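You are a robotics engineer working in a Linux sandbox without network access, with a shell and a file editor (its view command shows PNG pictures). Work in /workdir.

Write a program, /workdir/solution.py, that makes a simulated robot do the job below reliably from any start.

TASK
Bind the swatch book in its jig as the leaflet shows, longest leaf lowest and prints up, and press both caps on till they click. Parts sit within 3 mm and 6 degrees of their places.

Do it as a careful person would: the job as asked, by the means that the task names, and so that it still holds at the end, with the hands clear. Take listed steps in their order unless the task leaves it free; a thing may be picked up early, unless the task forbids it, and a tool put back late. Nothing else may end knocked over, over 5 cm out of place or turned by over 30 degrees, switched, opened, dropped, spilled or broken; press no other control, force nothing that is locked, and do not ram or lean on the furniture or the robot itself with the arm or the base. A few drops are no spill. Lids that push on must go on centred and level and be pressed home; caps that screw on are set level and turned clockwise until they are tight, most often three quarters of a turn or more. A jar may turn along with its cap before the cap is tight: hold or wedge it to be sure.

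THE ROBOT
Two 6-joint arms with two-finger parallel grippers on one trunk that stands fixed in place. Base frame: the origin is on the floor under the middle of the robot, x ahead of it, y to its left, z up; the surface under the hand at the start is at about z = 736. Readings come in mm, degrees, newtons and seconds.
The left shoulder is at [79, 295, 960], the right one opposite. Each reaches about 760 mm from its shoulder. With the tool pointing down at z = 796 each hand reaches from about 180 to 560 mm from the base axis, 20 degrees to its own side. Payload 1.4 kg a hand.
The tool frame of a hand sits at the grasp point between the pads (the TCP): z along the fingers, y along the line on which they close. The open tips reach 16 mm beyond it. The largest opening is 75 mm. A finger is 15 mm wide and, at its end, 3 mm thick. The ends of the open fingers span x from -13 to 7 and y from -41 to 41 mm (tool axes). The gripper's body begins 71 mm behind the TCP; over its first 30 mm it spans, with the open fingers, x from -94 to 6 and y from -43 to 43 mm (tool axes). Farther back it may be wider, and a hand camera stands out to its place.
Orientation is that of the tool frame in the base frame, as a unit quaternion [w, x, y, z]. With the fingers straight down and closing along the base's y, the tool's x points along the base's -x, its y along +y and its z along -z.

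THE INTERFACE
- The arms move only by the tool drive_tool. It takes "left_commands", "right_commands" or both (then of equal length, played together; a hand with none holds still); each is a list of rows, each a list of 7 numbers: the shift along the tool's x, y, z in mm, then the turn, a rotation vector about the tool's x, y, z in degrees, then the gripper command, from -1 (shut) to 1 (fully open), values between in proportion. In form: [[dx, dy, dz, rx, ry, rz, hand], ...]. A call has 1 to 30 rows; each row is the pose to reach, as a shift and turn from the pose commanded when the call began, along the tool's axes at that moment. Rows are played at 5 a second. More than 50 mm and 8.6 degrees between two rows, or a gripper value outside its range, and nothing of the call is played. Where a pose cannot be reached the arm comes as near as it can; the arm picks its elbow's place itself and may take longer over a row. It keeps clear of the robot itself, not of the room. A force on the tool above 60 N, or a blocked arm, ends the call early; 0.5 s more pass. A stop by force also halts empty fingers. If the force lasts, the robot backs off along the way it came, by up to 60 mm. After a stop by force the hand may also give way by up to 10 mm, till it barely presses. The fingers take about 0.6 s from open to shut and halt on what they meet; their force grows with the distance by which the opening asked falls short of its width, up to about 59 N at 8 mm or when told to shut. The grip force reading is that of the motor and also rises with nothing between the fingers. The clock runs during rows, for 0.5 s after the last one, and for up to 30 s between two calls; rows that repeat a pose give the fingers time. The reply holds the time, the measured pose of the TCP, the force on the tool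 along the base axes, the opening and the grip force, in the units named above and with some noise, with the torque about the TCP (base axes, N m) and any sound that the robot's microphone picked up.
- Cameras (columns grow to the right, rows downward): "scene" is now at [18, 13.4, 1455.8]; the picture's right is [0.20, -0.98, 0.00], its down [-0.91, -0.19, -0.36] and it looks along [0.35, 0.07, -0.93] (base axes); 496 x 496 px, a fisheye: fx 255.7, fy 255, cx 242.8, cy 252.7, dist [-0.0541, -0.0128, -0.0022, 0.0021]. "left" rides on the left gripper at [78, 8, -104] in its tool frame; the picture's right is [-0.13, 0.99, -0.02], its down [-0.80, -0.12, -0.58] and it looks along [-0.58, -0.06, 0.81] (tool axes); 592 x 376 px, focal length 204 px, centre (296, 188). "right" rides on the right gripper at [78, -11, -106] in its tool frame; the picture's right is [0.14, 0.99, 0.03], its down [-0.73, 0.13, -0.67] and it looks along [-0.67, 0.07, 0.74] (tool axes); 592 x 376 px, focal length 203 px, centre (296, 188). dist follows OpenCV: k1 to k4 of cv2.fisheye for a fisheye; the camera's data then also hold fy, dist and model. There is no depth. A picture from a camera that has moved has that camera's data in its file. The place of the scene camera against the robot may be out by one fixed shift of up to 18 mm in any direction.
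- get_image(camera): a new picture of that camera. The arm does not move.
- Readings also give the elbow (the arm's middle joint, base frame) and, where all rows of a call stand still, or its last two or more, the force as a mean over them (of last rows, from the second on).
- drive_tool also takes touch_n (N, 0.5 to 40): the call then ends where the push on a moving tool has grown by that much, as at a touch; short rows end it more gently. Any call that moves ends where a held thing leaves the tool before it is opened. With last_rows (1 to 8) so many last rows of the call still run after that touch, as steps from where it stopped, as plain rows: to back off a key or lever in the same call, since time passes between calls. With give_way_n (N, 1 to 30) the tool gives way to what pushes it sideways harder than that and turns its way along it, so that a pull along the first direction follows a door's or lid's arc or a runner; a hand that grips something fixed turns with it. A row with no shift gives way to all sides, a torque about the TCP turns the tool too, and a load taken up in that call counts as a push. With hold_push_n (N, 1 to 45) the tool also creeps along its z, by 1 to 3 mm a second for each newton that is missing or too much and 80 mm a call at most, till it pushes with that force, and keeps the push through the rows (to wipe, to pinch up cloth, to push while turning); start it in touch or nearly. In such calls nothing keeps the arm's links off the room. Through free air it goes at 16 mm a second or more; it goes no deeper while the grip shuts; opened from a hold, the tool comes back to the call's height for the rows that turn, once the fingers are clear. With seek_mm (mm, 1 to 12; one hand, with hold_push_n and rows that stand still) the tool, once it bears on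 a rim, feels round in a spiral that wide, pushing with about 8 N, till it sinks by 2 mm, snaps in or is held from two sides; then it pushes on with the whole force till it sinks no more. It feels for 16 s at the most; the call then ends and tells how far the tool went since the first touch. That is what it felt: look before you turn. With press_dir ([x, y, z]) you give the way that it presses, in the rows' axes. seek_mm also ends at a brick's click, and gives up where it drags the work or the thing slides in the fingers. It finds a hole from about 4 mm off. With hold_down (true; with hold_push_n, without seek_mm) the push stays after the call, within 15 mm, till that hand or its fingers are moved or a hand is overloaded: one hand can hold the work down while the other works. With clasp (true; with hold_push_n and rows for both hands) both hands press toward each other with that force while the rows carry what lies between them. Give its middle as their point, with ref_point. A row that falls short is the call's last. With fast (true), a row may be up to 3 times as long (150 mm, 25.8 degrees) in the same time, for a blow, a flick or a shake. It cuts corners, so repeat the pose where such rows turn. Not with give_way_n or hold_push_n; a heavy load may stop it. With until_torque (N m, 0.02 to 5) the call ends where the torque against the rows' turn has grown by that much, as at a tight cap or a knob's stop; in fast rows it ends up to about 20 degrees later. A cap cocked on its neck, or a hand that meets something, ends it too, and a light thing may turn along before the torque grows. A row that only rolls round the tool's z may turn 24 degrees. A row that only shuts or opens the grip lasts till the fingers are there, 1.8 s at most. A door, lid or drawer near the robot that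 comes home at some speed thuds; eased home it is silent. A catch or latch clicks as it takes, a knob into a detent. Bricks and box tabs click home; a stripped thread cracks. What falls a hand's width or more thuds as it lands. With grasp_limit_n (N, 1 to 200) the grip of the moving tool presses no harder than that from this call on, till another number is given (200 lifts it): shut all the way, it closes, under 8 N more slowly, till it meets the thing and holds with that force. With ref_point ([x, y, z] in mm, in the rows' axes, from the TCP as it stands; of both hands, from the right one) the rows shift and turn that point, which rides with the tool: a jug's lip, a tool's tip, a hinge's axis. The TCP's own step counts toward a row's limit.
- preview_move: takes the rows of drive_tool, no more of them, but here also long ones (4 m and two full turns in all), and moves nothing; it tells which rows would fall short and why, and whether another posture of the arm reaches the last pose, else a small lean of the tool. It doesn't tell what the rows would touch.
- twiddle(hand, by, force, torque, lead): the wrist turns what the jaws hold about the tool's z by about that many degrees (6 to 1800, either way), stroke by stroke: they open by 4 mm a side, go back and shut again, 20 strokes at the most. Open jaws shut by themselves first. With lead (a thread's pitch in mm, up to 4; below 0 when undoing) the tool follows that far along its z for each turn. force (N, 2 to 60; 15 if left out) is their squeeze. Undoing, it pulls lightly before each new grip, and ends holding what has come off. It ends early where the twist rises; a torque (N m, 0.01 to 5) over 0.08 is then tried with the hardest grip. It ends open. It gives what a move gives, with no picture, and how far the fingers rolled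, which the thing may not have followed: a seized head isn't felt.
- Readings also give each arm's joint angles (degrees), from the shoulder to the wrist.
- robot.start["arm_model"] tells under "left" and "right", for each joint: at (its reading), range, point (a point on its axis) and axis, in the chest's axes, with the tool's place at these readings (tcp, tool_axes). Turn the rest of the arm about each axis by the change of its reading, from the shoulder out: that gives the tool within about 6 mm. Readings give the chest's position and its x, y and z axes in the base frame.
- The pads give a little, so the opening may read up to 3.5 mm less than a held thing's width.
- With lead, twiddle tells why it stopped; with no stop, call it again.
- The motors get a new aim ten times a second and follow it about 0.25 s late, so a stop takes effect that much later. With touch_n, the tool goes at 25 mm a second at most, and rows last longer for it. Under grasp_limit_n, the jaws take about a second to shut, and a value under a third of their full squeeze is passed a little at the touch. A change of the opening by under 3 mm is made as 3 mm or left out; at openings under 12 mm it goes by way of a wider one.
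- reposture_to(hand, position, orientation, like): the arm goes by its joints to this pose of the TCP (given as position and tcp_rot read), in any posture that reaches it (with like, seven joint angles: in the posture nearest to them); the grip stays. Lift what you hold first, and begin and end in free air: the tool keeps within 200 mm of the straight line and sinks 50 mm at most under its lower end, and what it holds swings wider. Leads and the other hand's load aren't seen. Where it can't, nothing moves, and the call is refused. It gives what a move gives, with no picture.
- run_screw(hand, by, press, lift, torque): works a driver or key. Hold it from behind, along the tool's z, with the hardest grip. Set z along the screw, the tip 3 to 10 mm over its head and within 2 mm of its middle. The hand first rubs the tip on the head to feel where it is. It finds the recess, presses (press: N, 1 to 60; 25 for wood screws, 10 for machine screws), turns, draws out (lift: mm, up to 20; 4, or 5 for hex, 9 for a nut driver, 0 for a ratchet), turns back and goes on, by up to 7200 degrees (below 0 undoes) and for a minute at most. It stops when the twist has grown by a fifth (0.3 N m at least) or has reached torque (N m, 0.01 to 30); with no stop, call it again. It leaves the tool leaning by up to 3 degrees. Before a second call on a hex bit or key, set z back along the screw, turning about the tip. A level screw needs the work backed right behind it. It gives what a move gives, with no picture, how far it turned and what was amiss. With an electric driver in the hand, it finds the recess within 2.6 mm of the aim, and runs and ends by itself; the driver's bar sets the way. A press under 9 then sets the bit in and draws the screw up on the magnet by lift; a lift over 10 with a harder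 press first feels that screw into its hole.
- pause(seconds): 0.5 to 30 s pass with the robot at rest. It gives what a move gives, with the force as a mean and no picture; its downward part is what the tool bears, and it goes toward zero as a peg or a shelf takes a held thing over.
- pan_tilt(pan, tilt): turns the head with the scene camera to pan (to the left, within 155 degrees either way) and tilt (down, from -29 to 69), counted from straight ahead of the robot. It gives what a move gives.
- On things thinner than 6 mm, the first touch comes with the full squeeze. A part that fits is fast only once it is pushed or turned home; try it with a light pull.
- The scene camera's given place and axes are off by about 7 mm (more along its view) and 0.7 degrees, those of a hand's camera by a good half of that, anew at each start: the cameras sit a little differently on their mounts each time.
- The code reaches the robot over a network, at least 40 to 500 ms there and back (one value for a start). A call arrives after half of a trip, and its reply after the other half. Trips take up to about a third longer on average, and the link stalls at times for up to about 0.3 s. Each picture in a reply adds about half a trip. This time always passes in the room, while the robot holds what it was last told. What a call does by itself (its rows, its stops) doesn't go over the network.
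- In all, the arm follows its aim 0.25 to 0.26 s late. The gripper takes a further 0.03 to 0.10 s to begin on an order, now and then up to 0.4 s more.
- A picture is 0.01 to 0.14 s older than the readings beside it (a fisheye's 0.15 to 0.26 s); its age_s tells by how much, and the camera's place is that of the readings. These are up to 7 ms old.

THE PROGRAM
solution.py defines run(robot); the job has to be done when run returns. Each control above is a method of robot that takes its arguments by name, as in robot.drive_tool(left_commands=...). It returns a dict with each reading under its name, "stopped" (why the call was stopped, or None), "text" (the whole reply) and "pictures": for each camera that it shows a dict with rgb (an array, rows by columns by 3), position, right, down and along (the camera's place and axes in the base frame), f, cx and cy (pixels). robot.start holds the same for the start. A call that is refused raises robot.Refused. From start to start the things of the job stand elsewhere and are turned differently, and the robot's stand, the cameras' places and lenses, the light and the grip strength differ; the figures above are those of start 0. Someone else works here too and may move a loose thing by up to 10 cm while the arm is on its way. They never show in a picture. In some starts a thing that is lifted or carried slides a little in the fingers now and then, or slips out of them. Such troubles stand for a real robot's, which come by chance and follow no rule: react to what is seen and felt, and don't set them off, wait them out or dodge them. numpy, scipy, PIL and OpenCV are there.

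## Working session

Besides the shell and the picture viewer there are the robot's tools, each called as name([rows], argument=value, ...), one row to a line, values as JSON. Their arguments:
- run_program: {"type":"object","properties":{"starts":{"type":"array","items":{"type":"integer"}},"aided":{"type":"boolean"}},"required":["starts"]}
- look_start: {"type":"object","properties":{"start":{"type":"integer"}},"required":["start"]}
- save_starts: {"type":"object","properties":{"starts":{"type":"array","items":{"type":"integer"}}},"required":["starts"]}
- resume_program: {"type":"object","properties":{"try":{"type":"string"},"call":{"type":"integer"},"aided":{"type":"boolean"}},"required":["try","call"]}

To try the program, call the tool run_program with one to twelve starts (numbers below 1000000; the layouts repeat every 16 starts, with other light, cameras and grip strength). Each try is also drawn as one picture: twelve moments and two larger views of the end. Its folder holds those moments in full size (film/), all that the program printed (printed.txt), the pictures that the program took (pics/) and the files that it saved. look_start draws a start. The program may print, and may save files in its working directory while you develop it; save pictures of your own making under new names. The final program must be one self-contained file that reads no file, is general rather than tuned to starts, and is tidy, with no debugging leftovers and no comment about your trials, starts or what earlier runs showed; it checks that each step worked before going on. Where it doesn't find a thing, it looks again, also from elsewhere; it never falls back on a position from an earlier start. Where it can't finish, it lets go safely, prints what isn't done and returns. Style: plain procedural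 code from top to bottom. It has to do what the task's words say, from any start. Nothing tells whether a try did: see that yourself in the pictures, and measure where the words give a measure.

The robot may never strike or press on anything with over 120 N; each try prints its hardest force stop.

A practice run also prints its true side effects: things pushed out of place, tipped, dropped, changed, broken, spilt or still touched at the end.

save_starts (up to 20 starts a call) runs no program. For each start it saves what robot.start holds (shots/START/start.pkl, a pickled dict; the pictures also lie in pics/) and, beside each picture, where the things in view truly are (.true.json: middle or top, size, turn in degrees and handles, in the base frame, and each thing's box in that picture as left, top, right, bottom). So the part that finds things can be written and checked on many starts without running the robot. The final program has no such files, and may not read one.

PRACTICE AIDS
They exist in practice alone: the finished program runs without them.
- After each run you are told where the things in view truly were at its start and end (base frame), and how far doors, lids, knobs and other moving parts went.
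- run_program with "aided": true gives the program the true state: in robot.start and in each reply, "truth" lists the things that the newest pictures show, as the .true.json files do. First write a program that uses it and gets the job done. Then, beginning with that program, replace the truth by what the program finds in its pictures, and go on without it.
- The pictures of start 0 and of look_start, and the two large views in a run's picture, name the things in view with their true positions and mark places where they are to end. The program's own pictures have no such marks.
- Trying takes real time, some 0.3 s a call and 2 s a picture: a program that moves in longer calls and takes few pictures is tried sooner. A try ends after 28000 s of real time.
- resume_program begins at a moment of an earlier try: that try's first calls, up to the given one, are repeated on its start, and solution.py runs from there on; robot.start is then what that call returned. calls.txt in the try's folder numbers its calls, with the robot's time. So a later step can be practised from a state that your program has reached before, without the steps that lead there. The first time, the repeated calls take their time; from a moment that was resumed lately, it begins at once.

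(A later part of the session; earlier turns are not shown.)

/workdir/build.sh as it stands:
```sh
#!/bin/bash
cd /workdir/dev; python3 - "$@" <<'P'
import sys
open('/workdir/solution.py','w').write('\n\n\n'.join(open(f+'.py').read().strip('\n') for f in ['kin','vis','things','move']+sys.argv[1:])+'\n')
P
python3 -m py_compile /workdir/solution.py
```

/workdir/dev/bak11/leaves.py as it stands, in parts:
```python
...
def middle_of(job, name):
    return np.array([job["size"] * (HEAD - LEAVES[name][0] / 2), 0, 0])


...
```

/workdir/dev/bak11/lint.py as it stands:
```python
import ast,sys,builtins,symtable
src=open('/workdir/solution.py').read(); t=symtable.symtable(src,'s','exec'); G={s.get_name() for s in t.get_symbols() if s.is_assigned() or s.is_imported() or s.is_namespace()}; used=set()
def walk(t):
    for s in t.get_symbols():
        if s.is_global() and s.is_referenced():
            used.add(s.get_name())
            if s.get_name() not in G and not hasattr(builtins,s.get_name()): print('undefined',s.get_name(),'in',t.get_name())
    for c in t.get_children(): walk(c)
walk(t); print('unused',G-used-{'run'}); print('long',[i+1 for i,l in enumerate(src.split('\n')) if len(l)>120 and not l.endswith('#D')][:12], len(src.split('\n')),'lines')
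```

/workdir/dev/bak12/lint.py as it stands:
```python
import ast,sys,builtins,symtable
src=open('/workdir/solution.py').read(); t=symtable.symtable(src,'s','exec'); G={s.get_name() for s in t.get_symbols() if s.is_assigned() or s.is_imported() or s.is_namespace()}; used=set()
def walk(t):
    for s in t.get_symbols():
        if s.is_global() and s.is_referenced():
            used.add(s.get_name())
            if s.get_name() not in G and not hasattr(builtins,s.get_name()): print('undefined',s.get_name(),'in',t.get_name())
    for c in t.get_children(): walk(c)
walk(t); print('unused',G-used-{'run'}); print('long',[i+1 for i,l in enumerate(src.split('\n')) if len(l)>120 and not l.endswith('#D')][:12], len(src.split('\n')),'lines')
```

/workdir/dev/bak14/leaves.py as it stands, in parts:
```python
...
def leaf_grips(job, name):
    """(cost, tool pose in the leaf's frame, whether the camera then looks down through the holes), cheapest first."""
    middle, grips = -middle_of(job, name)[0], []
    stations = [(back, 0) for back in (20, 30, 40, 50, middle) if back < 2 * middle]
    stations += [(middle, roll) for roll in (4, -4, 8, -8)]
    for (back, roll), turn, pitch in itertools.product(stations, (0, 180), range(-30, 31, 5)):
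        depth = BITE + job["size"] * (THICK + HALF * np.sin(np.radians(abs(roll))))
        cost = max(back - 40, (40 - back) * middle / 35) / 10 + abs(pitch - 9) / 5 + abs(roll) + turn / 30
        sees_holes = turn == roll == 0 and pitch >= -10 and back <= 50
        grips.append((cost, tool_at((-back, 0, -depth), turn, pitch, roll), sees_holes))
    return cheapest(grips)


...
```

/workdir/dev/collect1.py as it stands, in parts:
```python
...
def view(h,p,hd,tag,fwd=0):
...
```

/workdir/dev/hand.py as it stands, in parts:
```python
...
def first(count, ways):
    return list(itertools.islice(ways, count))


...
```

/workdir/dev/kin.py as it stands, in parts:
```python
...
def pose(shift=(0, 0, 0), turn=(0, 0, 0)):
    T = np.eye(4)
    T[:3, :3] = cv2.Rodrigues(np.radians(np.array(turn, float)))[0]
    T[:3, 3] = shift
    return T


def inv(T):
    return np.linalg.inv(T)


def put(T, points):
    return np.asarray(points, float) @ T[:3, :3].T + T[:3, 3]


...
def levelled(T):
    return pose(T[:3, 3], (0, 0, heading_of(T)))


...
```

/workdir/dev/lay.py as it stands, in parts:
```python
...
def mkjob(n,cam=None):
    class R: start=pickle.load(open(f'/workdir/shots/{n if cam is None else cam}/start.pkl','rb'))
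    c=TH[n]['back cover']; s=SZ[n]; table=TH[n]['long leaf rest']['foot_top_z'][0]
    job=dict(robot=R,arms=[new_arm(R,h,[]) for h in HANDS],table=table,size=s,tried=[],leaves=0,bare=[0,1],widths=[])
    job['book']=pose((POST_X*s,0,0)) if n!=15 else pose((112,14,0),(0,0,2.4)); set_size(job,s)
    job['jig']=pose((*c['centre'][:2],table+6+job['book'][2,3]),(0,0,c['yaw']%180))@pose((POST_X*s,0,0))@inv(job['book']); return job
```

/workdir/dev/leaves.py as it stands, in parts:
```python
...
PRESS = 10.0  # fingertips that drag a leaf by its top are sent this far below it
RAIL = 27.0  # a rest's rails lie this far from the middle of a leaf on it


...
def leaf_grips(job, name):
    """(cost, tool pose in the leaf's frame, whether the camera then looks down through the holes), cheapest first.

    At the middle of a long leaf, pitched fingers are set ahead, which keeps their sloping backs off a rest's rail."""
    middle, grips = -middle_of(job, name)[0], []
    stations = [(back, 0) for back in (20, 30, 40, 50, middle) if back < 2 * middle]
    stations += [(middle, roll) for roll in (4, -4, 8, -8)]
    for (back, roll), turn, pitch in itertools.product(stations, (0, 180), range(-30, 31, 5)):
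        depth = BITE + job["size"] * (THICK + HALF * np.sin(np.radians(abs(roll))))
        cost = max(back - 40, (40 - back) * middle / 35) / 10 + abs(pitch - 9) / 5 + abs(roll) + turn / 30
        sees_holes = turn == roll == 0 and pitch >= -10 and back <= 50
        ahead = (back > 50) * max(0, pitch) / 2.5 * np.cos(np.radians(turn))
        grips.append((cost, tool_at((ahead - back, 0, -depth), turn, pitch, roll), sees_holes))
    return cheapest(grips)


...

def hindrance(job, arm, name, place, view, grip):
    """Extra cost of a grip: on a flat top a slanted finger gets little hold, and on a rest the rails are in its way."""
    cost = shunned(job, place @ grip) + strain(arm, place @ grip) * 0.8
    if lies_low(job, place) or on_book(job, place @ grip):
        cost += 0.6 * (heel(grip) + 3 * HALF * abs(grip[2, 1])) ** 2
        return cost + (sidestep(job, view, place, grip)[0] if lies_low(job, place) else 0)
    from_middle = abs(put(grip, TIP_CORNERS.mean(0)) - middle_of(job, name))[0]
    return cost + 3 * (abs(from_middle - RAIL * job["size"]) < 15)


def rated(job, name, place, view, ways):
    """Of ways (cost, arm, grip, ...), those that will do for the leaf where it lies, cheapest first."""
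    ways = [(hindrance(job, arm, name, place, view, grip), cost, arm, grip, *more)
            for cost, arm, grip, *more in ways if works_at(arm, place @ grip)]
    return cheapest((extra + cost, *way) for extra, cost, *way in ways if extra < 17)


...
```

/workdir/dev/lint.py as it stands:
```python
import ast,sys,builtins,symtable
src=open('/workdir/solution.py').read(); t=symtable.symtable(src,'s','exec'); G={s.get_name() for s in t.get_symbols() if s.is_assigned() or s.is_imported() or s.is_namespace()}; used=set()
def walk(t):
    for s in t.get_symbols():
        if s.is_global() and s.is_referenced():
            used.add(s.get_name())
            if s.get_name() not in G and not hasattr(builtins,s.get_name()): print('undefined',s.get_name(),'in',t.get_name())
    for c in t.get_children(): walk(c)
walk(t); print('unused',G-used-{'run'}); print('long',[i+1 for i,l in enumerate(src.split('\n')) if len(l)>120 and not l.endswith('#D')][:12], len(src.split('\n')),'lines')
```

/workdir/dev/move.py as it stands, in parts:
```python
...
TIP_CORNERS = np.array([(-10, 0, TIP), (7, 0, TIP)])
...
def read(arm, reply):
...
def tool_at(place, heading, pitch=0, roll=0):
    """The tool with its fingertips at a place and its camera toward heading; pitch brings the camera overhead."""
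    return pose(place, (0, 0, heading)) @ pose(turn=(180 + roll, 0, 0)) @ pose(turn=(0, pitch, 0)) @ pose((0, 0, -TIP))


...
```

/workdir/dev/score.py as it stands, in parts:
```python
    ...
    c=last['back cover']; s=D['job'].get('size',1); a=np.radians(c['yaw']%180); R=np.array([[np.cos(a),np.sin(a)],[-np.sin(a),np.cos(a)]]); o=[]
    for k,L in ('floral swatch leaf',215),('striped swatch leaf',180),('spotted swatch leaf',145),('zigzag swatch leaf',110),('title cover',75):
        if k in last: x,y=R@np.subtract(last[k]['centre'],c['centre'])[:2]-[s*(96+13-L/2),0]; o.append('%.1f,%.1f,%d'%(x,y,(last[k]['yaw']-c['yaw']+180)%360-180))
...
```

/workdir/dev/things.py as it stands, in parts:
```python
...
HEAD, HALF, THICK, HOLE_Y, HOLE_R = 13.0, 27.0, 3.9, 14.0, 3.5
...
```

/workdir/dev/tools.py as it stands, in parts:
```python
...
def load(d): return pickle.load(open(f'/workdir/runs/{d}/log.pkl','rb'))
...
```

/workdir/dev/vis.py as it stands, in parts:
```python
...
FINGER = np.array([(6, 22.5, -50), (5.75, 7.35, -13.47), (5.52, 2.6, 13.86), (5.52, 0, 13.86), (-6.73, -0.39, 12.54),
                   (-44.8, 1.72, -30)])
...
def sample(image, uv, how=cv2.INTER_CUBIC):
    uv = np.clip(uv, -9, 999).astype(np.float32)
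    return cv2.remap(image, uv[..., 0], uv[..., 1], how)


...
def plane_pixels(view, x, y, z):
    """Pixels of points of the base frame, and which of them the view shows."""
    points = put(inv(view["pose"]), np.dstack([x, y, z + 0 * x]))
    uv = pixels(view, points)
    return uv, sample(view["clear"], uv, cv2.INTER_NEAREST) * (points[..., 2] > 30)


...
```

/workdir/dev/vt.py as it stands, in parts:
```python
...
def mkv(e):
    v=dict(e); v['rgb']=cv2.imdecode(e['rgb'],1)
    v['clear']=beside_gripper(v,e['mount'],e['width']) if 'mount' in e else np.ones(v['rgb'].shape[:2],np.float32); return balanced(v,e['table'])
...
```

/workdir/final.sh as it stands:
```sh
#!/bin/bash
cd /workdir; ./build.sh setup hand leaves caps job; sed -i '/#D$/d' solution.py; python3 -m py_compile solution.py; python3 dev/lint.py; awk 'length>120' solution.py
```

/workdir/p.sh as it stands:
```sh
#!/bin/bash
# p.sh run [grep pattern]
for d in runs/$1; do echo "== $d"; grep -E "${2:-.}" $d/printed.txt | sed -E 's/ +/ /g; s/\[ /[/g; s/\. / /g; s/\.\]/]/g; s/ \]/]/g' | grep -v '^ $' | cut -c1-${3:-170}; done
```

View /workdir/pics/a.png

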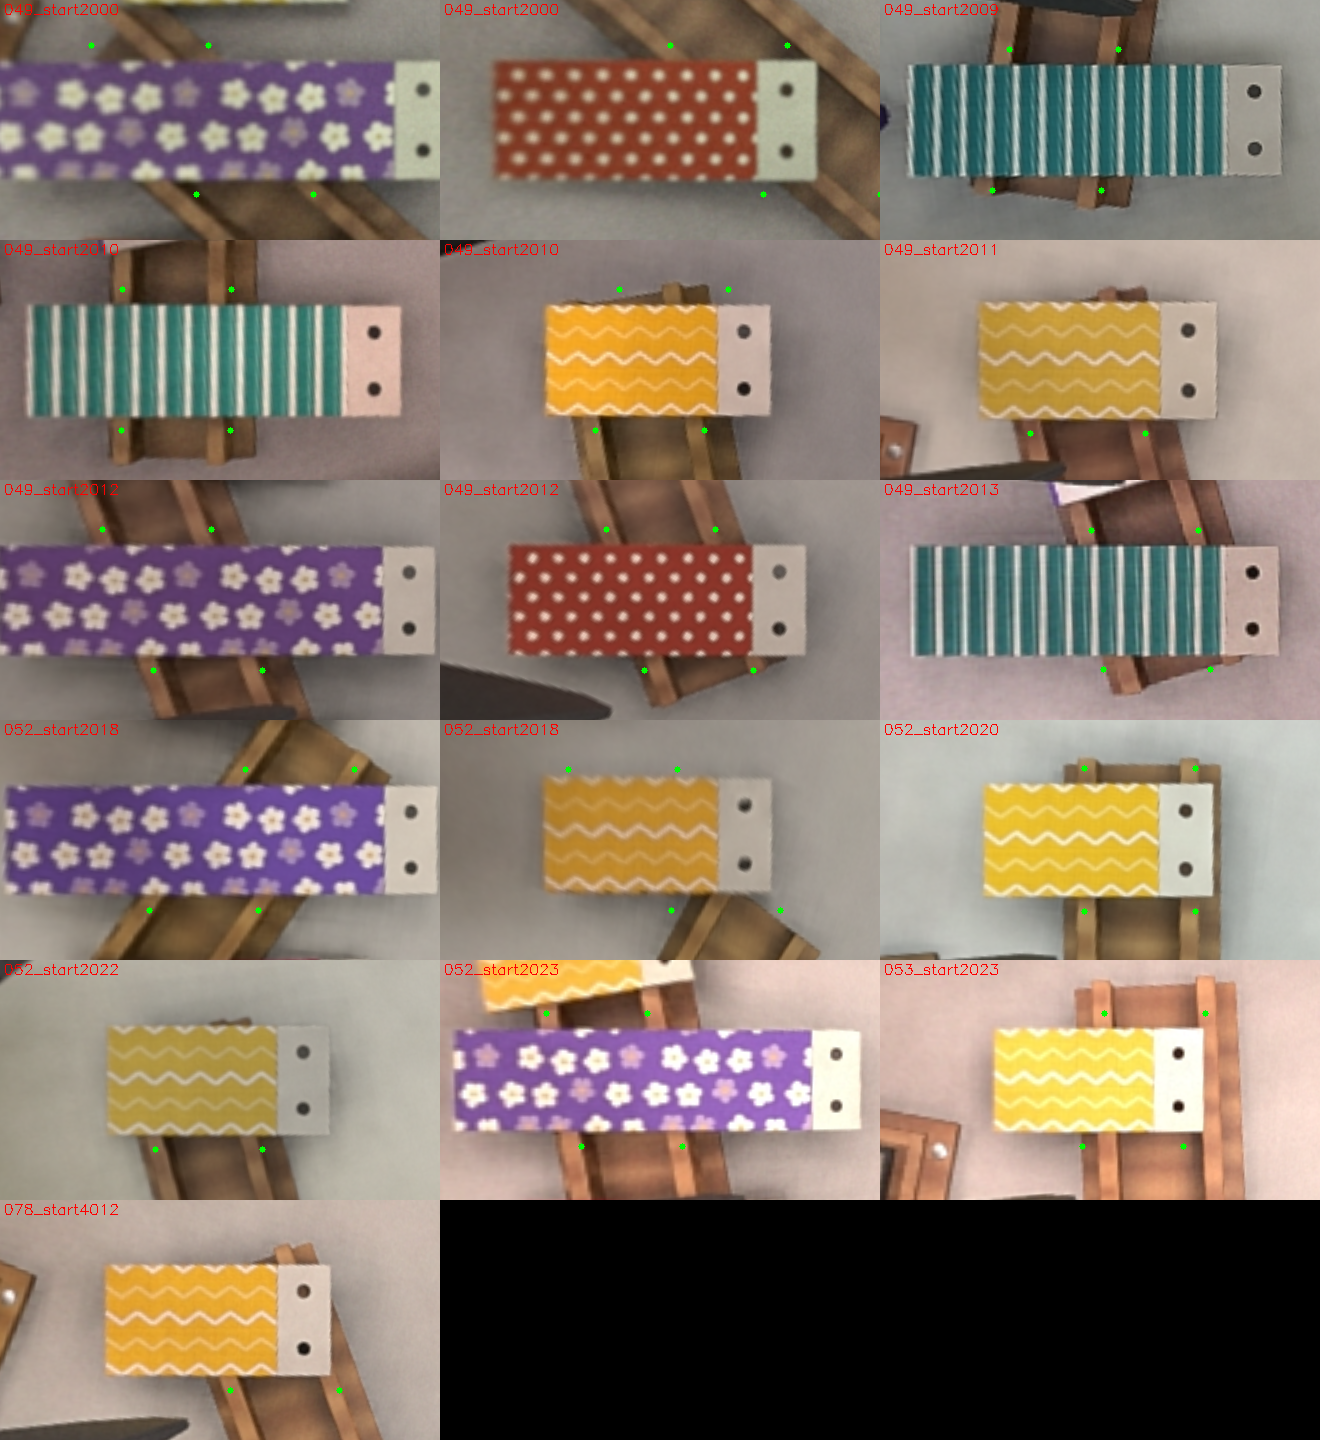

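```bash
cd /workdir && python3 - <<'E'
def rep(p,old,new):
    s=open(p).read(); assert s.count(old)==1,(p,old); open(p,'w').write(s.replace(old,new))
L='dev/leaves.py'
rep(L,'''cheapest first.

    At the middle of a long leaf, pitched fingers are set ahead, which keeps their sloping backs off a rest's rail."""
''','''cheapest first."""
''')
rep(L,'''        ahead = (back > 50) * max(0, pitch) / 2.5 * np.cos(np.radians(turn))
        grips.append((cost, tool_at((ahead - back, 0, -depth), turn, pitch, roll), sees_holes))
''','''        grips.append((cost, tool_at((-back, 0, -depth), turn, pitch, roll), sees_holes))
''')
rep(L,'''    stations += [(middle, roll) for roll in (4, -4, 8, -8)]
''','''    stations += [(back, 0) for back in (middle - 18, middle + 18) if back > 55]
    stations += [(middle, roll) for roll in (4, -4, 8, -8)]
''')
rep(L,'''        cost = max(back - 40, (40 - back) * middle / 35) / 10 + abs(pitch - 9) / 5 + abs(roll) + turn / 30
''','''        cost = max(back - 40, (40 - back) * middle / 35) if back <= 50 else middle - 40 + abs(back - middle) / 2
        cost = cost / 10 + abs(pitch - 9) / 5 + abs(roll) + turn / 30
''')
rep(L,'''RAIL = 27.0  # a rest's rails lie this far from the middle of a leaf on it
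''','''RAIL = 24.0  # a rest's rails lie this far from its centre line
FINGER_END = np.vstack([np.linspace(*TIP_CORNERS, 9), np.linspace(TIP_CORNERS[0], FINGER[-1], 25)])
''')
rep(L,'''def hindrance(job, arm, name, place, view, grip):
''','''def find_rails(job, name, place, view):
    """Where along a leaf the rails of a rest come out from under it, by the middle of the wood on either side."""
    rails = []
    for side in 1, -1:
        x, y = np.meshgrid(middle_of(job, name)[0] + np.arange(-100, 101), job["size"] * HALF + np.arange(5, 12, 2))
        uv, seen = plane_pixels(view, *put(place, np.dstack([x, side * y, 0 * x - 15])).transpose(2, 0, 1))
        wood = x[0, (sample(view["wood"], uv) * seen).mean(0) > 0.3]
        if len(wood) > 55:
            rails += [np.median(wood) + job["size"] * rail for rail in (RAIL, -RAIL)]
    return np.array(rails)


def hindrance(job, arm, rails, place, view, grip):
''')
rep(L,'''    from_middle = abs(put(grip, TIP_CORNERS.mean(0)) - middle_of(job, name))[0]
    return cost + 3 * (abs(from_middle - RAIL * job["size"]) < 15)
''','''    x, _, z = put(grip, FINGER_END).T
    overlap = -job["size"] * THICK - z[(abs(x[:, None] - rails) < 7).any(1)].min(initial=0)
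    return cost + (2.5 + overlap / 3) * (overlap > 0.5)
''')
rep(L,'''    ways = [(hindrance(job, arm, name, place, view, grip), cost, arm, grip, *more)
''','''    rails = find_rails(job, name, place, view)
    ways = [(hindrance(job, arm, rails, place, view, grip), cost, arm, grip, *more)
''')
E
grep -n "hindrance(" dev/{hand,leaves,caps,setup}.py; cd dev; cat > /tmp/e.py <<'E'
from raw import *
S=pickle.load(open('/tmp/rests.pkl','rb')); E=[]
for run,name,p,size,e in S:
    v=mkv(e); place=pose(p[:3],p[3:]); job=dict(size=size); T={t['name']:t for t in e['truth']}
    L=T.get(name.replace(' leaf',' swatch leaf')); R=T.get('short leaf rest' if name[:2] in('st','ti') else 'long leaf rest')
    if not L or not R: continue
    m=middle_of(job,name); TL=levelled(place); TL[:3,3]+=np.array(L['centre'])-put(TL,m)
    X=inv(TL)@pose(R['centre'],(0,0,R['yaw'])); d=X[:2,1]
    tr=np.array([X[0,3]+d[0]/d[1]*(s*(size*HALF+8)-X[1,3]) for s in(1,-1)]); r=find_rails(job,name,place,v)
    if len(r)==4: E+=list(r.reshape(2,2).mean(1)-tr)
print(len(E),np.percentile(E,[0,1,10,50,90,99,100]))
E
PYTHONPATH=$PYTHONPATH:. python3 /tmp/e.py; cd ..; ./build.sh setup hand leaves caps job dbg
```

```text
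dev/leaves.py:100:def hindrance(job, arm, rails, place, view, grip):
dev/leaves.py:114:    ways = [(hindrance(job, arm, rails, place, view, grip), cost, arm, grip, *more)
538 [-121.7    -8.01   -0.05    1.17    3.48    5.73   38.42]
```

run_program(starts=[5008,5010,5017,5018,5019,5020,5021,5012,5013,5014,5015,5016], aided=true)

```text
start 5008: the program ran to its end; ended at 1229 s after 1251 calls; force stops 0; side effects: none; picture: runs/088_start5008/film.png
truly, at the start (base frame, mm): floral swatch leaf middle [366.0, 336.0, 757.0], turned -69.0 degrees; striped swatch leaf middle [312.0, -209.0, 758.0], turned 80.0 degrees; spotted swatch leaf middle [452.0, 369.0, 753.0], turned -70.0 degrees; zigzag swatch leaf middle [281.0, 303.0, 741.0], turned -69.0 degrees; title cover middle [419.0, -199.0, 758.0], turned 99.0 degrees; post cap middle [290.0, -21.0, 744.0], turned -54.0 degrees; post cap middle [566.0, -248.0, 744.0], turned 26.0 degrees; back cover middle [381.0, 73.0, 764.0], turned -93.0 degrees; long leaf rest middle [405.0, 380.0, 745.0], turned -20.0 degrees; short leaf rest middle [377.0, -206.0, 746.0], turned -83.0 degrees; leaflet middle [716.0, 136.0, 864.0], turned -108.0 degrees
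truly, at the end (base frame, mm): floral swatch leaf middle [381.0, 78.0, 754.0], turned -93.0 degrees; striped swatch leaf middle [382.0, 97.0, 758.0], turned -93.0 degrees; spotted swatch leaf middle [383.0, 117.0, 762.0], turned -93.0 degrees; zigzag swatch leaf middle [382.0, 135.0, 766.0], turned -94.0 degrees; title cover middle [384.0, 154.0, 771.0], turned -95.0 degrees; post cap middle [371.0, 181.0, 781.0], turned -57.0 degrees; post cap middle [401.0, 179.0, 781.0], turned 38.0 degrees; long leaf rest middle [397.0, 380.0, 745.0], turned -19.0 degrees; short leaf rest middle [377.0, -206.0, 746.0], turned -83.0 degrees

start 5010: the program ran to its end; ended at 2126 s after 1628 calls; force stops 0; side effects: none; picture: runs/088_start5010/film.png
truly, at the start (base frame, mm): floral swatch leaf middle [289.0, 464.0, 757.0], turned -73.0 degrees; striped swatch leaf middle [372.0, -198.0, 759.0], turned 75.0 degrees; spotted swatch leaf middle [375.0, 490.0, 754.0], turned -72.0 degrees; zigzag swatch leaf middle [202.0, 438.0, 750.0], turned -75.0 degrees; title cover middle [465.0, -223.0, 759.0], turned 68.0 degrees; post cap middle [443.0, 72.0, 744.0], turned -15.0 degrees; post cap middle [281.0, 13.0, 744.0], turned 123.0 degrees; long leaf rest middle [346.0, 455.0, 746.0], turned -108.0 degrees; short leaf rest middle [417.0, -210.0, 747.0], turned -105.0 degrees; back cover middle [371.0, 123.0, 760.0], turned -83.0 degrees; leaflet middle [718.0, 143.0, 877.0], turned -76.0 degrees
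truly, at the end (base frame, mm): floral swatch leaf middle [370.0, 126.0, 750.0], turned -84.0 degrees; striped swatch leaf middle [368.0, 143.0, 754.0], turned -84.0 degrees; spotted swatch leaf middle [366.0, 161.0, 758.0], turned -84.0 degrees; zigzag swatch leaf middle [364.0, 179.0, 762.0], turned -83.0 degrees; title cover middle [361.0, 196.0, 766.0], turned -84.0 degrees; post cap middle [345.0, 219.0, 776.0], turned -74.0 degrees; post cap middle [373.0, 222.0, 776.0], turned 153.0 degrees; long leaf rest middle [347.0, 455.0, 746.0], turned -109.0 degrees; short leaf rest middle [416.0, -210.0, 747.0], turned -105.0 degrees; back cover middle [371.0, 123.0, 760.0], turned -83.0 degrees

start 5017: the program ran to its end; ended at 1489 s after 1122 calls; force stops 0; side effects: none; picture: runs/088_start5017/film.png
truly, at the start (base frame, mm): floral swatch leaf middle [360.0, 281.0, 754.0], turned -57.0 degrees; striped swatch leaf middle [311.0, -235.0, 751.0], turned 85.0 degrees; spotted swatch leaf middle [430.0, 328.0, 754.0], turned -57.0 degrees; zigzag swatch leaf middle [290.0, 235.0, 754.0], turned -57.0 degrees; title cover middle [400.0, -227.0, 751.0], turned 83.0 degrees; post cap middle [373.0, -375.0, 738.0], turned -60.0 degrees; post cap middle [324.0, -109.0, 738.0], turned 158.0 degrees; long leaf rest middle [360.0, 281.0, 741.0], turned -57.0 degrees; back cover middle [402.0, 30.0, 754.0], turned -85.0 degrees; short leaf rest middle [360.0, -219.0, 740.0], turned -103.0 degrees; leaflet middle [694.0, 113.0, 855.0], turned -76.0 degrees
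truly, at the end (base frame, mm): floral swatch leaf middle [402.0, 32.0, 744.0], turned -85.0 degrees; striped swatch leaf middle [401.0, 49.0, 748.0], turned -85.0 degrees; spotted swatch leaf middle [399.0, 67.0, 752.0], turned -85.0 degrees; zigzag swatch leaf middle [397.0, 84.0, 756.0], turned -85.0 degrees; title cover middle [396.0, 102.0, 760.0], turned -85.0 degrees; post cap middle [380.0, 125.0, 770.0], turned -110.0 degrees; post cap middle [408.0, 128.0, 770.0], turned 107.0 degrees; long leaf rest middle [360.0, 281.0, 741.0], turned -57.0 degrees; short leaf rest middle [360.0, -219.0, 740.0], turned -103.0 degrees

start 5018: the program ran to its end; ended at 1592 s after 817 calls; force stops 0; side effects: none; picture: runs/088_start5018/film.png
truly, at the start (base frame, mm): floral swatch leaf middle [404.0, 260.0, 763.0], turned -105.0 degrees; striped swatch leaf middle [267.0, -261.0, 760.0], turned 75.0 degrees; spotted swatch leaf middle [489.0, 237.0, 763.0], turned -105.0 degrees; zigzag swatch leaf middle [315.0, 298.0, 763.0], turned -115.0 degrees; title cover middle [357.0, -260.0, 760.0], turned 86.0 degrees; post cap middle [446.0, -360.0, 747.0], turned -155.0 degrees; post cap middle [528.0, -385.0, 747.0], turned 172.0 degrees; short leaf rest middle [312.0, -248.0, 749.0], turned -106.0 degrees; back cover middle [386.0, -25.0, 763.0], turned -96.0 degrees; long leaf rest middle [404.0, 260.0, 750.0], turned -105.0 degrees; leaflet middle [683.0, 15.0, 878.0], turned -104.0 degrees
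truly, at the end (base frame, mm): floral swatch leaf middle [386.0, -23.0, 753.0], turned -96.0 degrees; striped swatch leaf middle [386.0, -5.0, 757.0], turned -97.0 degrees; spotted swatch leaf middle [390.0, 12.0, 761.0], turned -97.0 degrees; zigzag swatch leaf middle [391.0, 30.0, 765.0], turned -96.0 degrees; title cover middle [393.0, 48.0, 769.0], turned -96.0 degrees; post cap middle [382.0, 73.0, 778.0], turned 163.0 degrees; post cap middle [410.0, 70.0, 778.0], turned -148.0 degrees; short leaf rest middle [319.0, -250.0, 749.0], turned -105.0 degrees; long leaf rest middle [419.0, 256.0, 750.0], turned -106.0 degrees

start 5019: the program ran to its end; ended at 1492 s after 578 calls; force stops 0; side effects: none; picture: runs/088_start5019/film.png
truly, at the start (base frame, mm): floral swatch leaf middle [490.0, 263.0, 771.0], turned -67.0 degrees; striped swatch leaf middle [450.0, -300.0, 771.0], turned 111.0 degrees; spotted swatch leaf middle [572.0, 298.0, 771.0], turned -67.0 degrees; zigzag swatch leaf middle [394.0, 239.0, 771.0], turned -80.0 degrees; title cover middle [539.0, -267.0, 771.0], turned -56.0 degrees; post cap middle [351.0, 10.0, 756.0], turned -2.0 degrees; post cap middle [754.0, -247.0, 756.0], turned 69.0 degrees; short leaf rest middle [494.0, -284.0, 759.0], turned -69.0 degrees; long leaf rest middle [490.0, 263.0, 759.0], turned -67.0 degrees
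truly, at the end (base frame, mm): floral swatch leaf middle [484.0, 3.0, 766.0], turned -97.0 degrees; striped swatch leaf middle [485.0, 21.0, 770.0], turned -98.0 degrees; spotted swatch leaf middle [488.0, 40.0, 774.0], turned -98.0 degrees; zigzag swatch leaf middle [492.0, 58.0, 779.0], turned -97.0 degrees; title cover middle [494.0, 76.0, 783.0], turned -97.0 degrees; post cap middle [482.0, 104.0, 793.0], turned -16.0 degrees; post cap middle [511.0, 100.0, 793.0], turned -96.0 degrees; short leaf rest middle [494.0, -284.0, 759.0], turned -69.0 degrees

start 5020: the program ran to its end; ended at 1526 s after 666 calls; force stops 0; side effects: none; picture: runs/088_start5020/film.png
truly, at the start (base frame, mm): floral swatch leaf middle [509.0, 392.0, 766.0], turned -72.0 degrees; striped swatch leaf middle [365.0, -257.0, 767.0], turned 87.0 degrees; spotted swatch leaf middle [599.0, 421.0, 766.0], turned -72.0 degrees; zigzag swatch leaf middle [418.0, 362.0, 760.0], turned -72.0 degrees; title cover middle [453.0, -257.0, 767.0], turned 85.0 degrees; post cap middle [464.0, -374.0, 751.0], turned 77.0 degrees; post cap middle [485.0, -107.0, 751.0], turned -79.0 degrees; short leaf rest middle [410.0, -259.0, 755.0], turned -93.0 degrees; long leaf rest middle [521.0, 373.0, 754.0], turned -52.0 degrees
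truly, at the end (base frame, mm): floral swatch leaf middle [481.0, 45.0, 757.0], turned -94.0 degrees; striped swatch leaf middle [483.0, 62.0, 761.0], turned -94.0 degrees; spotted swatch leaf middle [484.0, 80.0, 765.0], turned -94.0 degrees; zigzag swatch leaf middle [485.0, 97.0, 769.0], turned -95.0 degrees; title cover middle [487.0, 115.0, 773.0], turned -94.0 degrees; post cap middle [502.0, 138.0, 783.0], turned -45.0 degrees; post cap middle [474.0, 140.0, 783.0], turned 179.0 degrees; short leaf rest middle [410.0, -259.0, 755.0], turned -93.0 degrees; long leaf rest middle [518.0, 371.0, 754.0], turned -52.0 degrees

start 5021: the program ran to its end; ended at 1789 s after 802 calls; force stops 0; side effects: none; picture: runs/088_start5021/film.png
truly, at the start (base frame, mm): floral swatch leaf middle [538.0, 334.0, 767.0], turned -68.0 degrees; striped swatch leaf middle [493.0, -352.0, 766.0], turned 100.0 degrees; spotted swatch leaf middle [624.0, 369.0, 767.0], turned -68.0 degrees; zigzag swatch leaf middle [430.0, 289.0, 767.0], turned -49.0 degrees; title cover middle [575.0, -346.0, 766.0], turned 117.0 degrees; post cap middle [578.0, -81.0, 752.0], turned -166.0 degrees; post cap middle [524.0, -201.0, 752.0], turned -107.0 degrees; short leaf rest middle [538.0, -362.0, 755.0], turned -63.0 degrees; long leaf rest middle [538.0, 334.0, 755.0], turned -68.0 degrees
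truly, at the end (base frame, mm): floral swatch leaf middle [531.0, 6.0, 758.0], turned -93.0 degrees; striped swatch leaf middle [531.0, 24.0, 761.0], turned -93.0 degrees; spotted swatch leaf middle [533.0, 41.0, 765.0], turned -92.0 degrees; zigzag swatch leaf middle [532.0, 58.0, 769.0], turned -93.0 degrees; title cover middle [534.0, 75.0, 773.0], turned -93.0 degrees; post cap middle [521.0, 100.0, 783.0], turned 4.0 degrees; post cap middle [548.0, 99.0, 783.0], turned 124.0 degrees; short leaf rest middle [534.0, -363.0, 755.0], turned -64.0 degrees; long leaf rest middle [543.0, 330.0, 755.0], turned -68.0 degrees

start 5012: the program ran to its end; ended at 1500 s after 603 calls; force stops 0; side effects: none; picture: runs/088_start5012/film.png
truly, at the start (base frame, mm): floral swatch leaf middle [495.0, 236.0, 767.0], turned -95.0 degrees; striped swatch leaf middle [393.0, -297.0, 768.0], turned 93.0 degrees; spotted swatch leaf middle [590.0, 228.0, 767.0], turned -95.0 degrees; zigzag swatch leaf middle [394.0, 226.0, 767.0], turned -91.0 degrees; title cover middle [482.0, -295.0, 768.0], turned -87.0 degrees; post cap middle [417.0, -444.0, 752.0], turned 65.0 degrees; post cap middle [551.0, -132.0, 752.0], turned -157.0 degrees; short leaf rest middle [439.0, -295.0, 755.0], turned -87.0 degrees; long leaf rest middle [495.0, 236.0, 755.0], turned -95.0 degrees; back cover middle [488.0, -7.0, 772.0], turned -91.0 degrees
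truly, at the end (base frame, mm): floral swatch leaf middle [487.0, -5.0, 762.0], turned -91.0 degrees; striped swatch leaf middle [488.0, 13.0, 766.0], turned -90.0 degrees; spotted swatch leaf middle [488.0, 30.0, 770.0], turned -90.0 degrees; zigzag swatch leaf middle [488.0, 48.0, 774.0], turned -90.0 degrees; title cover middle [488.0, 66.0, 778.0], turned -90.0 degrees; post cap middle [474.0, 92.0, 788.0], turned -56.0 degrees; post cap middle [502.0, 91.0, 788.0], turned -109.0 degrees; short leaf rest middle [439.0, -295.0, 755.0], turned -87.0 degrees

start 5013: the program ran to its end; ended at 1463 s after 955 calls; force stops 0; side effects: none; picture: runs/088_start5013/film.png
truly, at the start (base frame, mm): floral swatch leaf middle [328.0, 395.0, 759.0], turned -92.0 degrees; striped swatch leaf middle [291.0, -244.0, 758.0], turned 78.0 degrees; spotted swatch leaf middle [424.0, 392.0, 759.0], turned -92.0 degrees; zigzag swatch leaf middle [234.0, 398.0, 759.0], turned -110.0 degrees; title cover middle [374.0, -262.0, 758.0], turned 90.0 degrees; post cap middle [619.0, -208.0, 743.0], turned -4.0 degrees; post cap middle [529.0, 33.0, 743.0], turned -134.0 degrees; back cover middle [390.0, 52.0, 759.0], turned -85.0 degrees; long leaf rest middle [328.0, 395.0, 747.0], turned -92.0 degrees; short leaf rest middle [334.0, -253.0, 746.0], turned -102.0 degrees; leaflet middle [685.0, 116.0, 870.0], turned -90.0 degrees
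truly, at the end (base frame, mm): floral swatch leaf middle [390.0, 55.0, 749.0], turned -85.0 degrees; striped swatch leaf middle [388.0, 72.0, 753.0], turned -85.0 degrees; spotted swatch leaf middle [387.0, 90.0, 757.0], turned -85.0 degrees; zigzag swatch leaf middle [385.0, 107.0, 761.0], turned -85.0 degrees; title cover middle [383.0, 124.0, 765.0], turned -85.0 degrees; post cap middle [395.0, 150.0, 775.0], turned 171.0 degrees; post cap middle [367.0, 147.0, 775.0], turned 116.0 degrees; long leaf rest middle [332.0, 393.0, 747.0], turned -91.0 degrees; short leaf rest middle [334.0, -253.0, 746.0], turned -102.0 degrees

start 5014: the program ran to its end; ended at 1435 s after 667 calls; force stops 0; side effects: none; picture: runs/088_start5014/film.png
truly, at the start (base frame, mm): floral swatch leaf middle [433.0, 346.0, 755.0], turned -106.0 degrees; striped swatch leaf middle [360.0, -192.0, 755.0], turned 97.0 degrees; spotted swatch leaf middle [519.0, 321.0, 755.0], turned -106.0 degrees; zigzag swatch leaf middle [336.0, 392.0, 755.0], turned -121.0 degrees; title cover middle [471.0, -172.0, 755.0], turned -88.0 degrees; post cap middle [398.0, -63.0, 741.0], turned -162.0 degrees; post cap middle [493.0, -291.0, 741.0], turned -6.0 degrees; back cover middle [452.0, 66.0, 757.0], turned -85.0 degrees; long leaf rest middle [433.0, 346.0, 743.0], turned -106.0 degrees; leaflet middle [661.0, 12.0, 863.0], turned -74.0 degrees; short leaf rest middle [423.0, -173.0, 743.0], turned -85.0 degrees
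truly, at the end (base frame, mm): floral swatch leaf middle [451.0, 69.0, 747.0], turned -85.0 degrees; striped swatch leaf middle [449.0, 86.0, 751.0], turned -85.0 degrees; spotted swatch leaf middle [448.0, 104.0, 755.0], turned -85.0 degrees; zigzag swatch leaf middle [446.0, 121.0, 759.0], turned -85.0 degrees; title cover middle [444.0, 138.0, 763.0], turned -85.0 degrees; post cap middle [428.0, 161.0, 772.0], turned -75.0 degrees; post cap middle [456.0, 164.0, 772.0], turned -47.0 degrees; long leaf rest middle [435.0, 345.0, 743.0], turned -106.0 degrees; short leaf rest middle [423.0, -173.0, 743.0], turned -85.0 degrees

start 5015: the program ran to its end; ended at 1294 s after 593 calls; force stops 0; side effects: none; picture: runs/088_start5015/film.png
truly, at the start (base frame, mm): floral swatch leaf middle [390.0, 205.0, 753.0], turned -84.0 degrees; striped swatch leaf middle [365.0, -394.0, 754.0], turned 124.0 degrees; spotted swatch leaf middle [476.0, 214.0, 753.0], turned -84.0 degrees; zigzag swatch leaf middle [327.0, 161.0, 753.0], turned -75.0 degrees; title cover middle [451.0, -346.0, 754.0], turned 125.0 degrees; post cap middle [361.0, -201.0, 739.0], turned -78.0 degrees; post cap middle [610.0, -286.0, 739.0], turned 99.0 degrees; short leaf rest middle [414.0, -375.0, 742.0], turned -54.0 degrees; long leaf rest middle [408.0, 185.0, 741.0], turned -74.0 degrees
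truly, at the end (base frame, mm): floral swatch leaf middle [434.0, -62.0, 745.0], turned -87.0 degrees; striped swatch leaf middle [432.0, -46.0, 748.0], turned -87.0 degrees; spotted swatch leaf middle [432.0, -30.0, 752.0], turned -86.0 degrees; zigzag swatch leaf middle [430.0, -13.0, 756.0], turned -87.0 degrees; title cover middle [430.0, 2.0, 759.0], turned -87.0 degrees; post cap middle [415.0, 25.0, 769.0], turned -148.0 degrees; post cap middle [442.0, 26.0, 769.0], turned 149.0 degrees; short leaf rest middle [413.0, -375.0, 742.0], turned -54.0 degrees; long leaf rest middle [408.0, 185.0, 741.0], turned -74.0 degrees

start 5016: the program ran to its end; ended at 1383 s after 565 calls; force stops 0; side effects: none; picture: runs/088_start5016/film.png
truly, at the start (base frame, mm): floral swatch leaf middle [493.0, 255.0, 761.0], turned -102.0 degrees; striped swatch leaf middle [477.0, -331.0, 760.0], turned 72.0 degrees; spotted swatch leaf middle [577.0, 237.0, 761.0], turned -102.0 degrees; zigzag swatch leaf middle [409.0, 274.0, 761.0], turned -102.0 degrees; title cover middle [556.0, -381.0, 760.0], turned -131.0 degrees; post cap middle [582.0, -497.0, 745.0], turned -155.0 degrees; post cap middle [548.0, -194.0, 745.0], turned -3.0 degrees; short leaf rest middle [519.0, -355.0, 748.0], turned -126.0 degrees; long leaf rest middle [493.0, 255.0, 748.0], turned -102.0 degrees
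truly, at the end (base frame, mm): floral swatch leaf middle [473.0, -57.0, 751.0], turned -88.0 degrees; striped swatch leaf middle [471.0, -40.0, 755.0], turned -88.0 degrees; spotted swatch leaf middle [471.0, -23.0, 758.0], turned -88.0 degrees; zigzag swatch leaf middle [470.0, -6.0, 762.0], turned -88.0 degrees; title cover middle [470.0, 11.0, 766.0], turned -88.0 degrees; post cap middle [482.0, 35.0, 776.0], turned -94.0 degrees; post cap middle [455.0, 34.0, 776.0], turned 2.0 degrees; short leaf rest middle [513.0, -351.0, 748.0], turned -127.0 degrees; long leaf rest middle [493.0, 255.0, 748.0], turned -102.0 degrees
```

```bash
cd /workdir && ./p.sh '088*' 'SETBACK|Stopped|Not done' 200 | head -60; ./final.sh; grep -n -E 'say\(|#D|pickle' solution.py | head; wc -l solution.py; cp solution.py dev/final_089.py
```

```text
== runs/088_start5008
#66 SETBACK the arm fell short
#690 SETBACK not where it was expected
== runs/088_start5010
#419 SETBACK not where it was expected
#768 SETBACK stopped in row 7 (left hand): the held thing left the tool; the commanded pose is now the measured one
== runs/088_start5012
#428 SETBACK not where it was expected
== runs/088_start5013
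== runs/088_start5014
#444 SETBACK not where it was expected
== runs/088_start5015
== runs/088_start5016
#210 SETBACK the fingers did not get into place
== runs/088_start5017
#240 SETBACK not where it was expected
#892 SETBACK the arm fell short
== runs/088_start5018
#232 SETBACK not where it was expected
== runs/088_start5019
== runs/088_start5020
== runs/088_start5021
#242 SETBACK the fingers did not get into place
#777 SETBACK stopped in row 5 (left hand): the arm was blocked (hand on something outside); the commanded pose is now the measured one
unused set()
long [] 1999 lines
1998 solution.py
```

```bash
cd /workdir && ./p.sh '088_start5021' '' 220 | awk -F'[# ]' '{ if ($2+0>=735 && $2+0<=800) print }' | head -70
```

```text
#736 hover [0 2 7.1 1.4 -0.9 0.1] taps 3 elbow 64
#738 entered [-0.2 0.3 -6.7 0.3 0.1 0]
#744 on post 1 [0.3 -0.7 -1.1 0 0.1 -0]
#753 hover [-0.2 3.6 -10 -0.7 -0.1 0.1] taps 3 elbow 60
#756 hover [2.1 4.8 -12.1 -1 0.5 0.1] taps 2 elbow 60
#757 hover [0.5 5.4 -11.7 -1.2 -0.1 0.2] taps 0 elbow 60
#763 hover [-2.9 3.7 -7 -0.6 -0 0.2] taps 3 elbow 60
#766 hover [1.6 3.2 -9.4 -0.5 1.2 0.2] taps 2 elbow 60
#767 hover [-0.2 4.3 -8.6 -0.8 0.7 0.2] taps 0 elbow 61
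#769 touch [-0.6 0.8 -2.1 -0 0.7 0.2] [4.2, -2.1, 4.4] left [554.7 98.1 810.2 151.6 79.1 6.9]
#770 press 8 [2.0, -0.5, 8.3] [-1.7 0.2 -0.3 0.2 0.5 0.2]
#771 press 14 [-0.7, 0.7, 13.0] [-1.6 -2 0.7 0.6 0.4 0.2]
#772 press 20 [1.2, -1.2, 20.6] [-2.7 -5 2.8 1.2 0.3 0.2]
#773 press 26 [-3.0, 1.5, 24.4] [-3.2 -7.2 6.8 1.7 0.2 0.2]
#774 press 32 [0.5, -0.3, 30.5] [-3.2 -9.6 9.5 2.2 0.1 0.2]
#775 press 38 [3.2, -1.9, 36.9] [-3.6 -10.3 10.5 2.3 0.1 0.2]
#776 REPLY ['heard: snap', 'stopped in row 5 (left hand): the arm was blocked (hand on something outside); the commanded pose is now the measured one']
#777 SETBACK stopped in row 5 (left hand): the arm was blocked (hand on something outside); the commanded pose is now the measured one
#783 on post 1 [0 0.4 -2.1 0.1 -0 0]
#790 askew [0.98 0.4 1.34] -0.206
```

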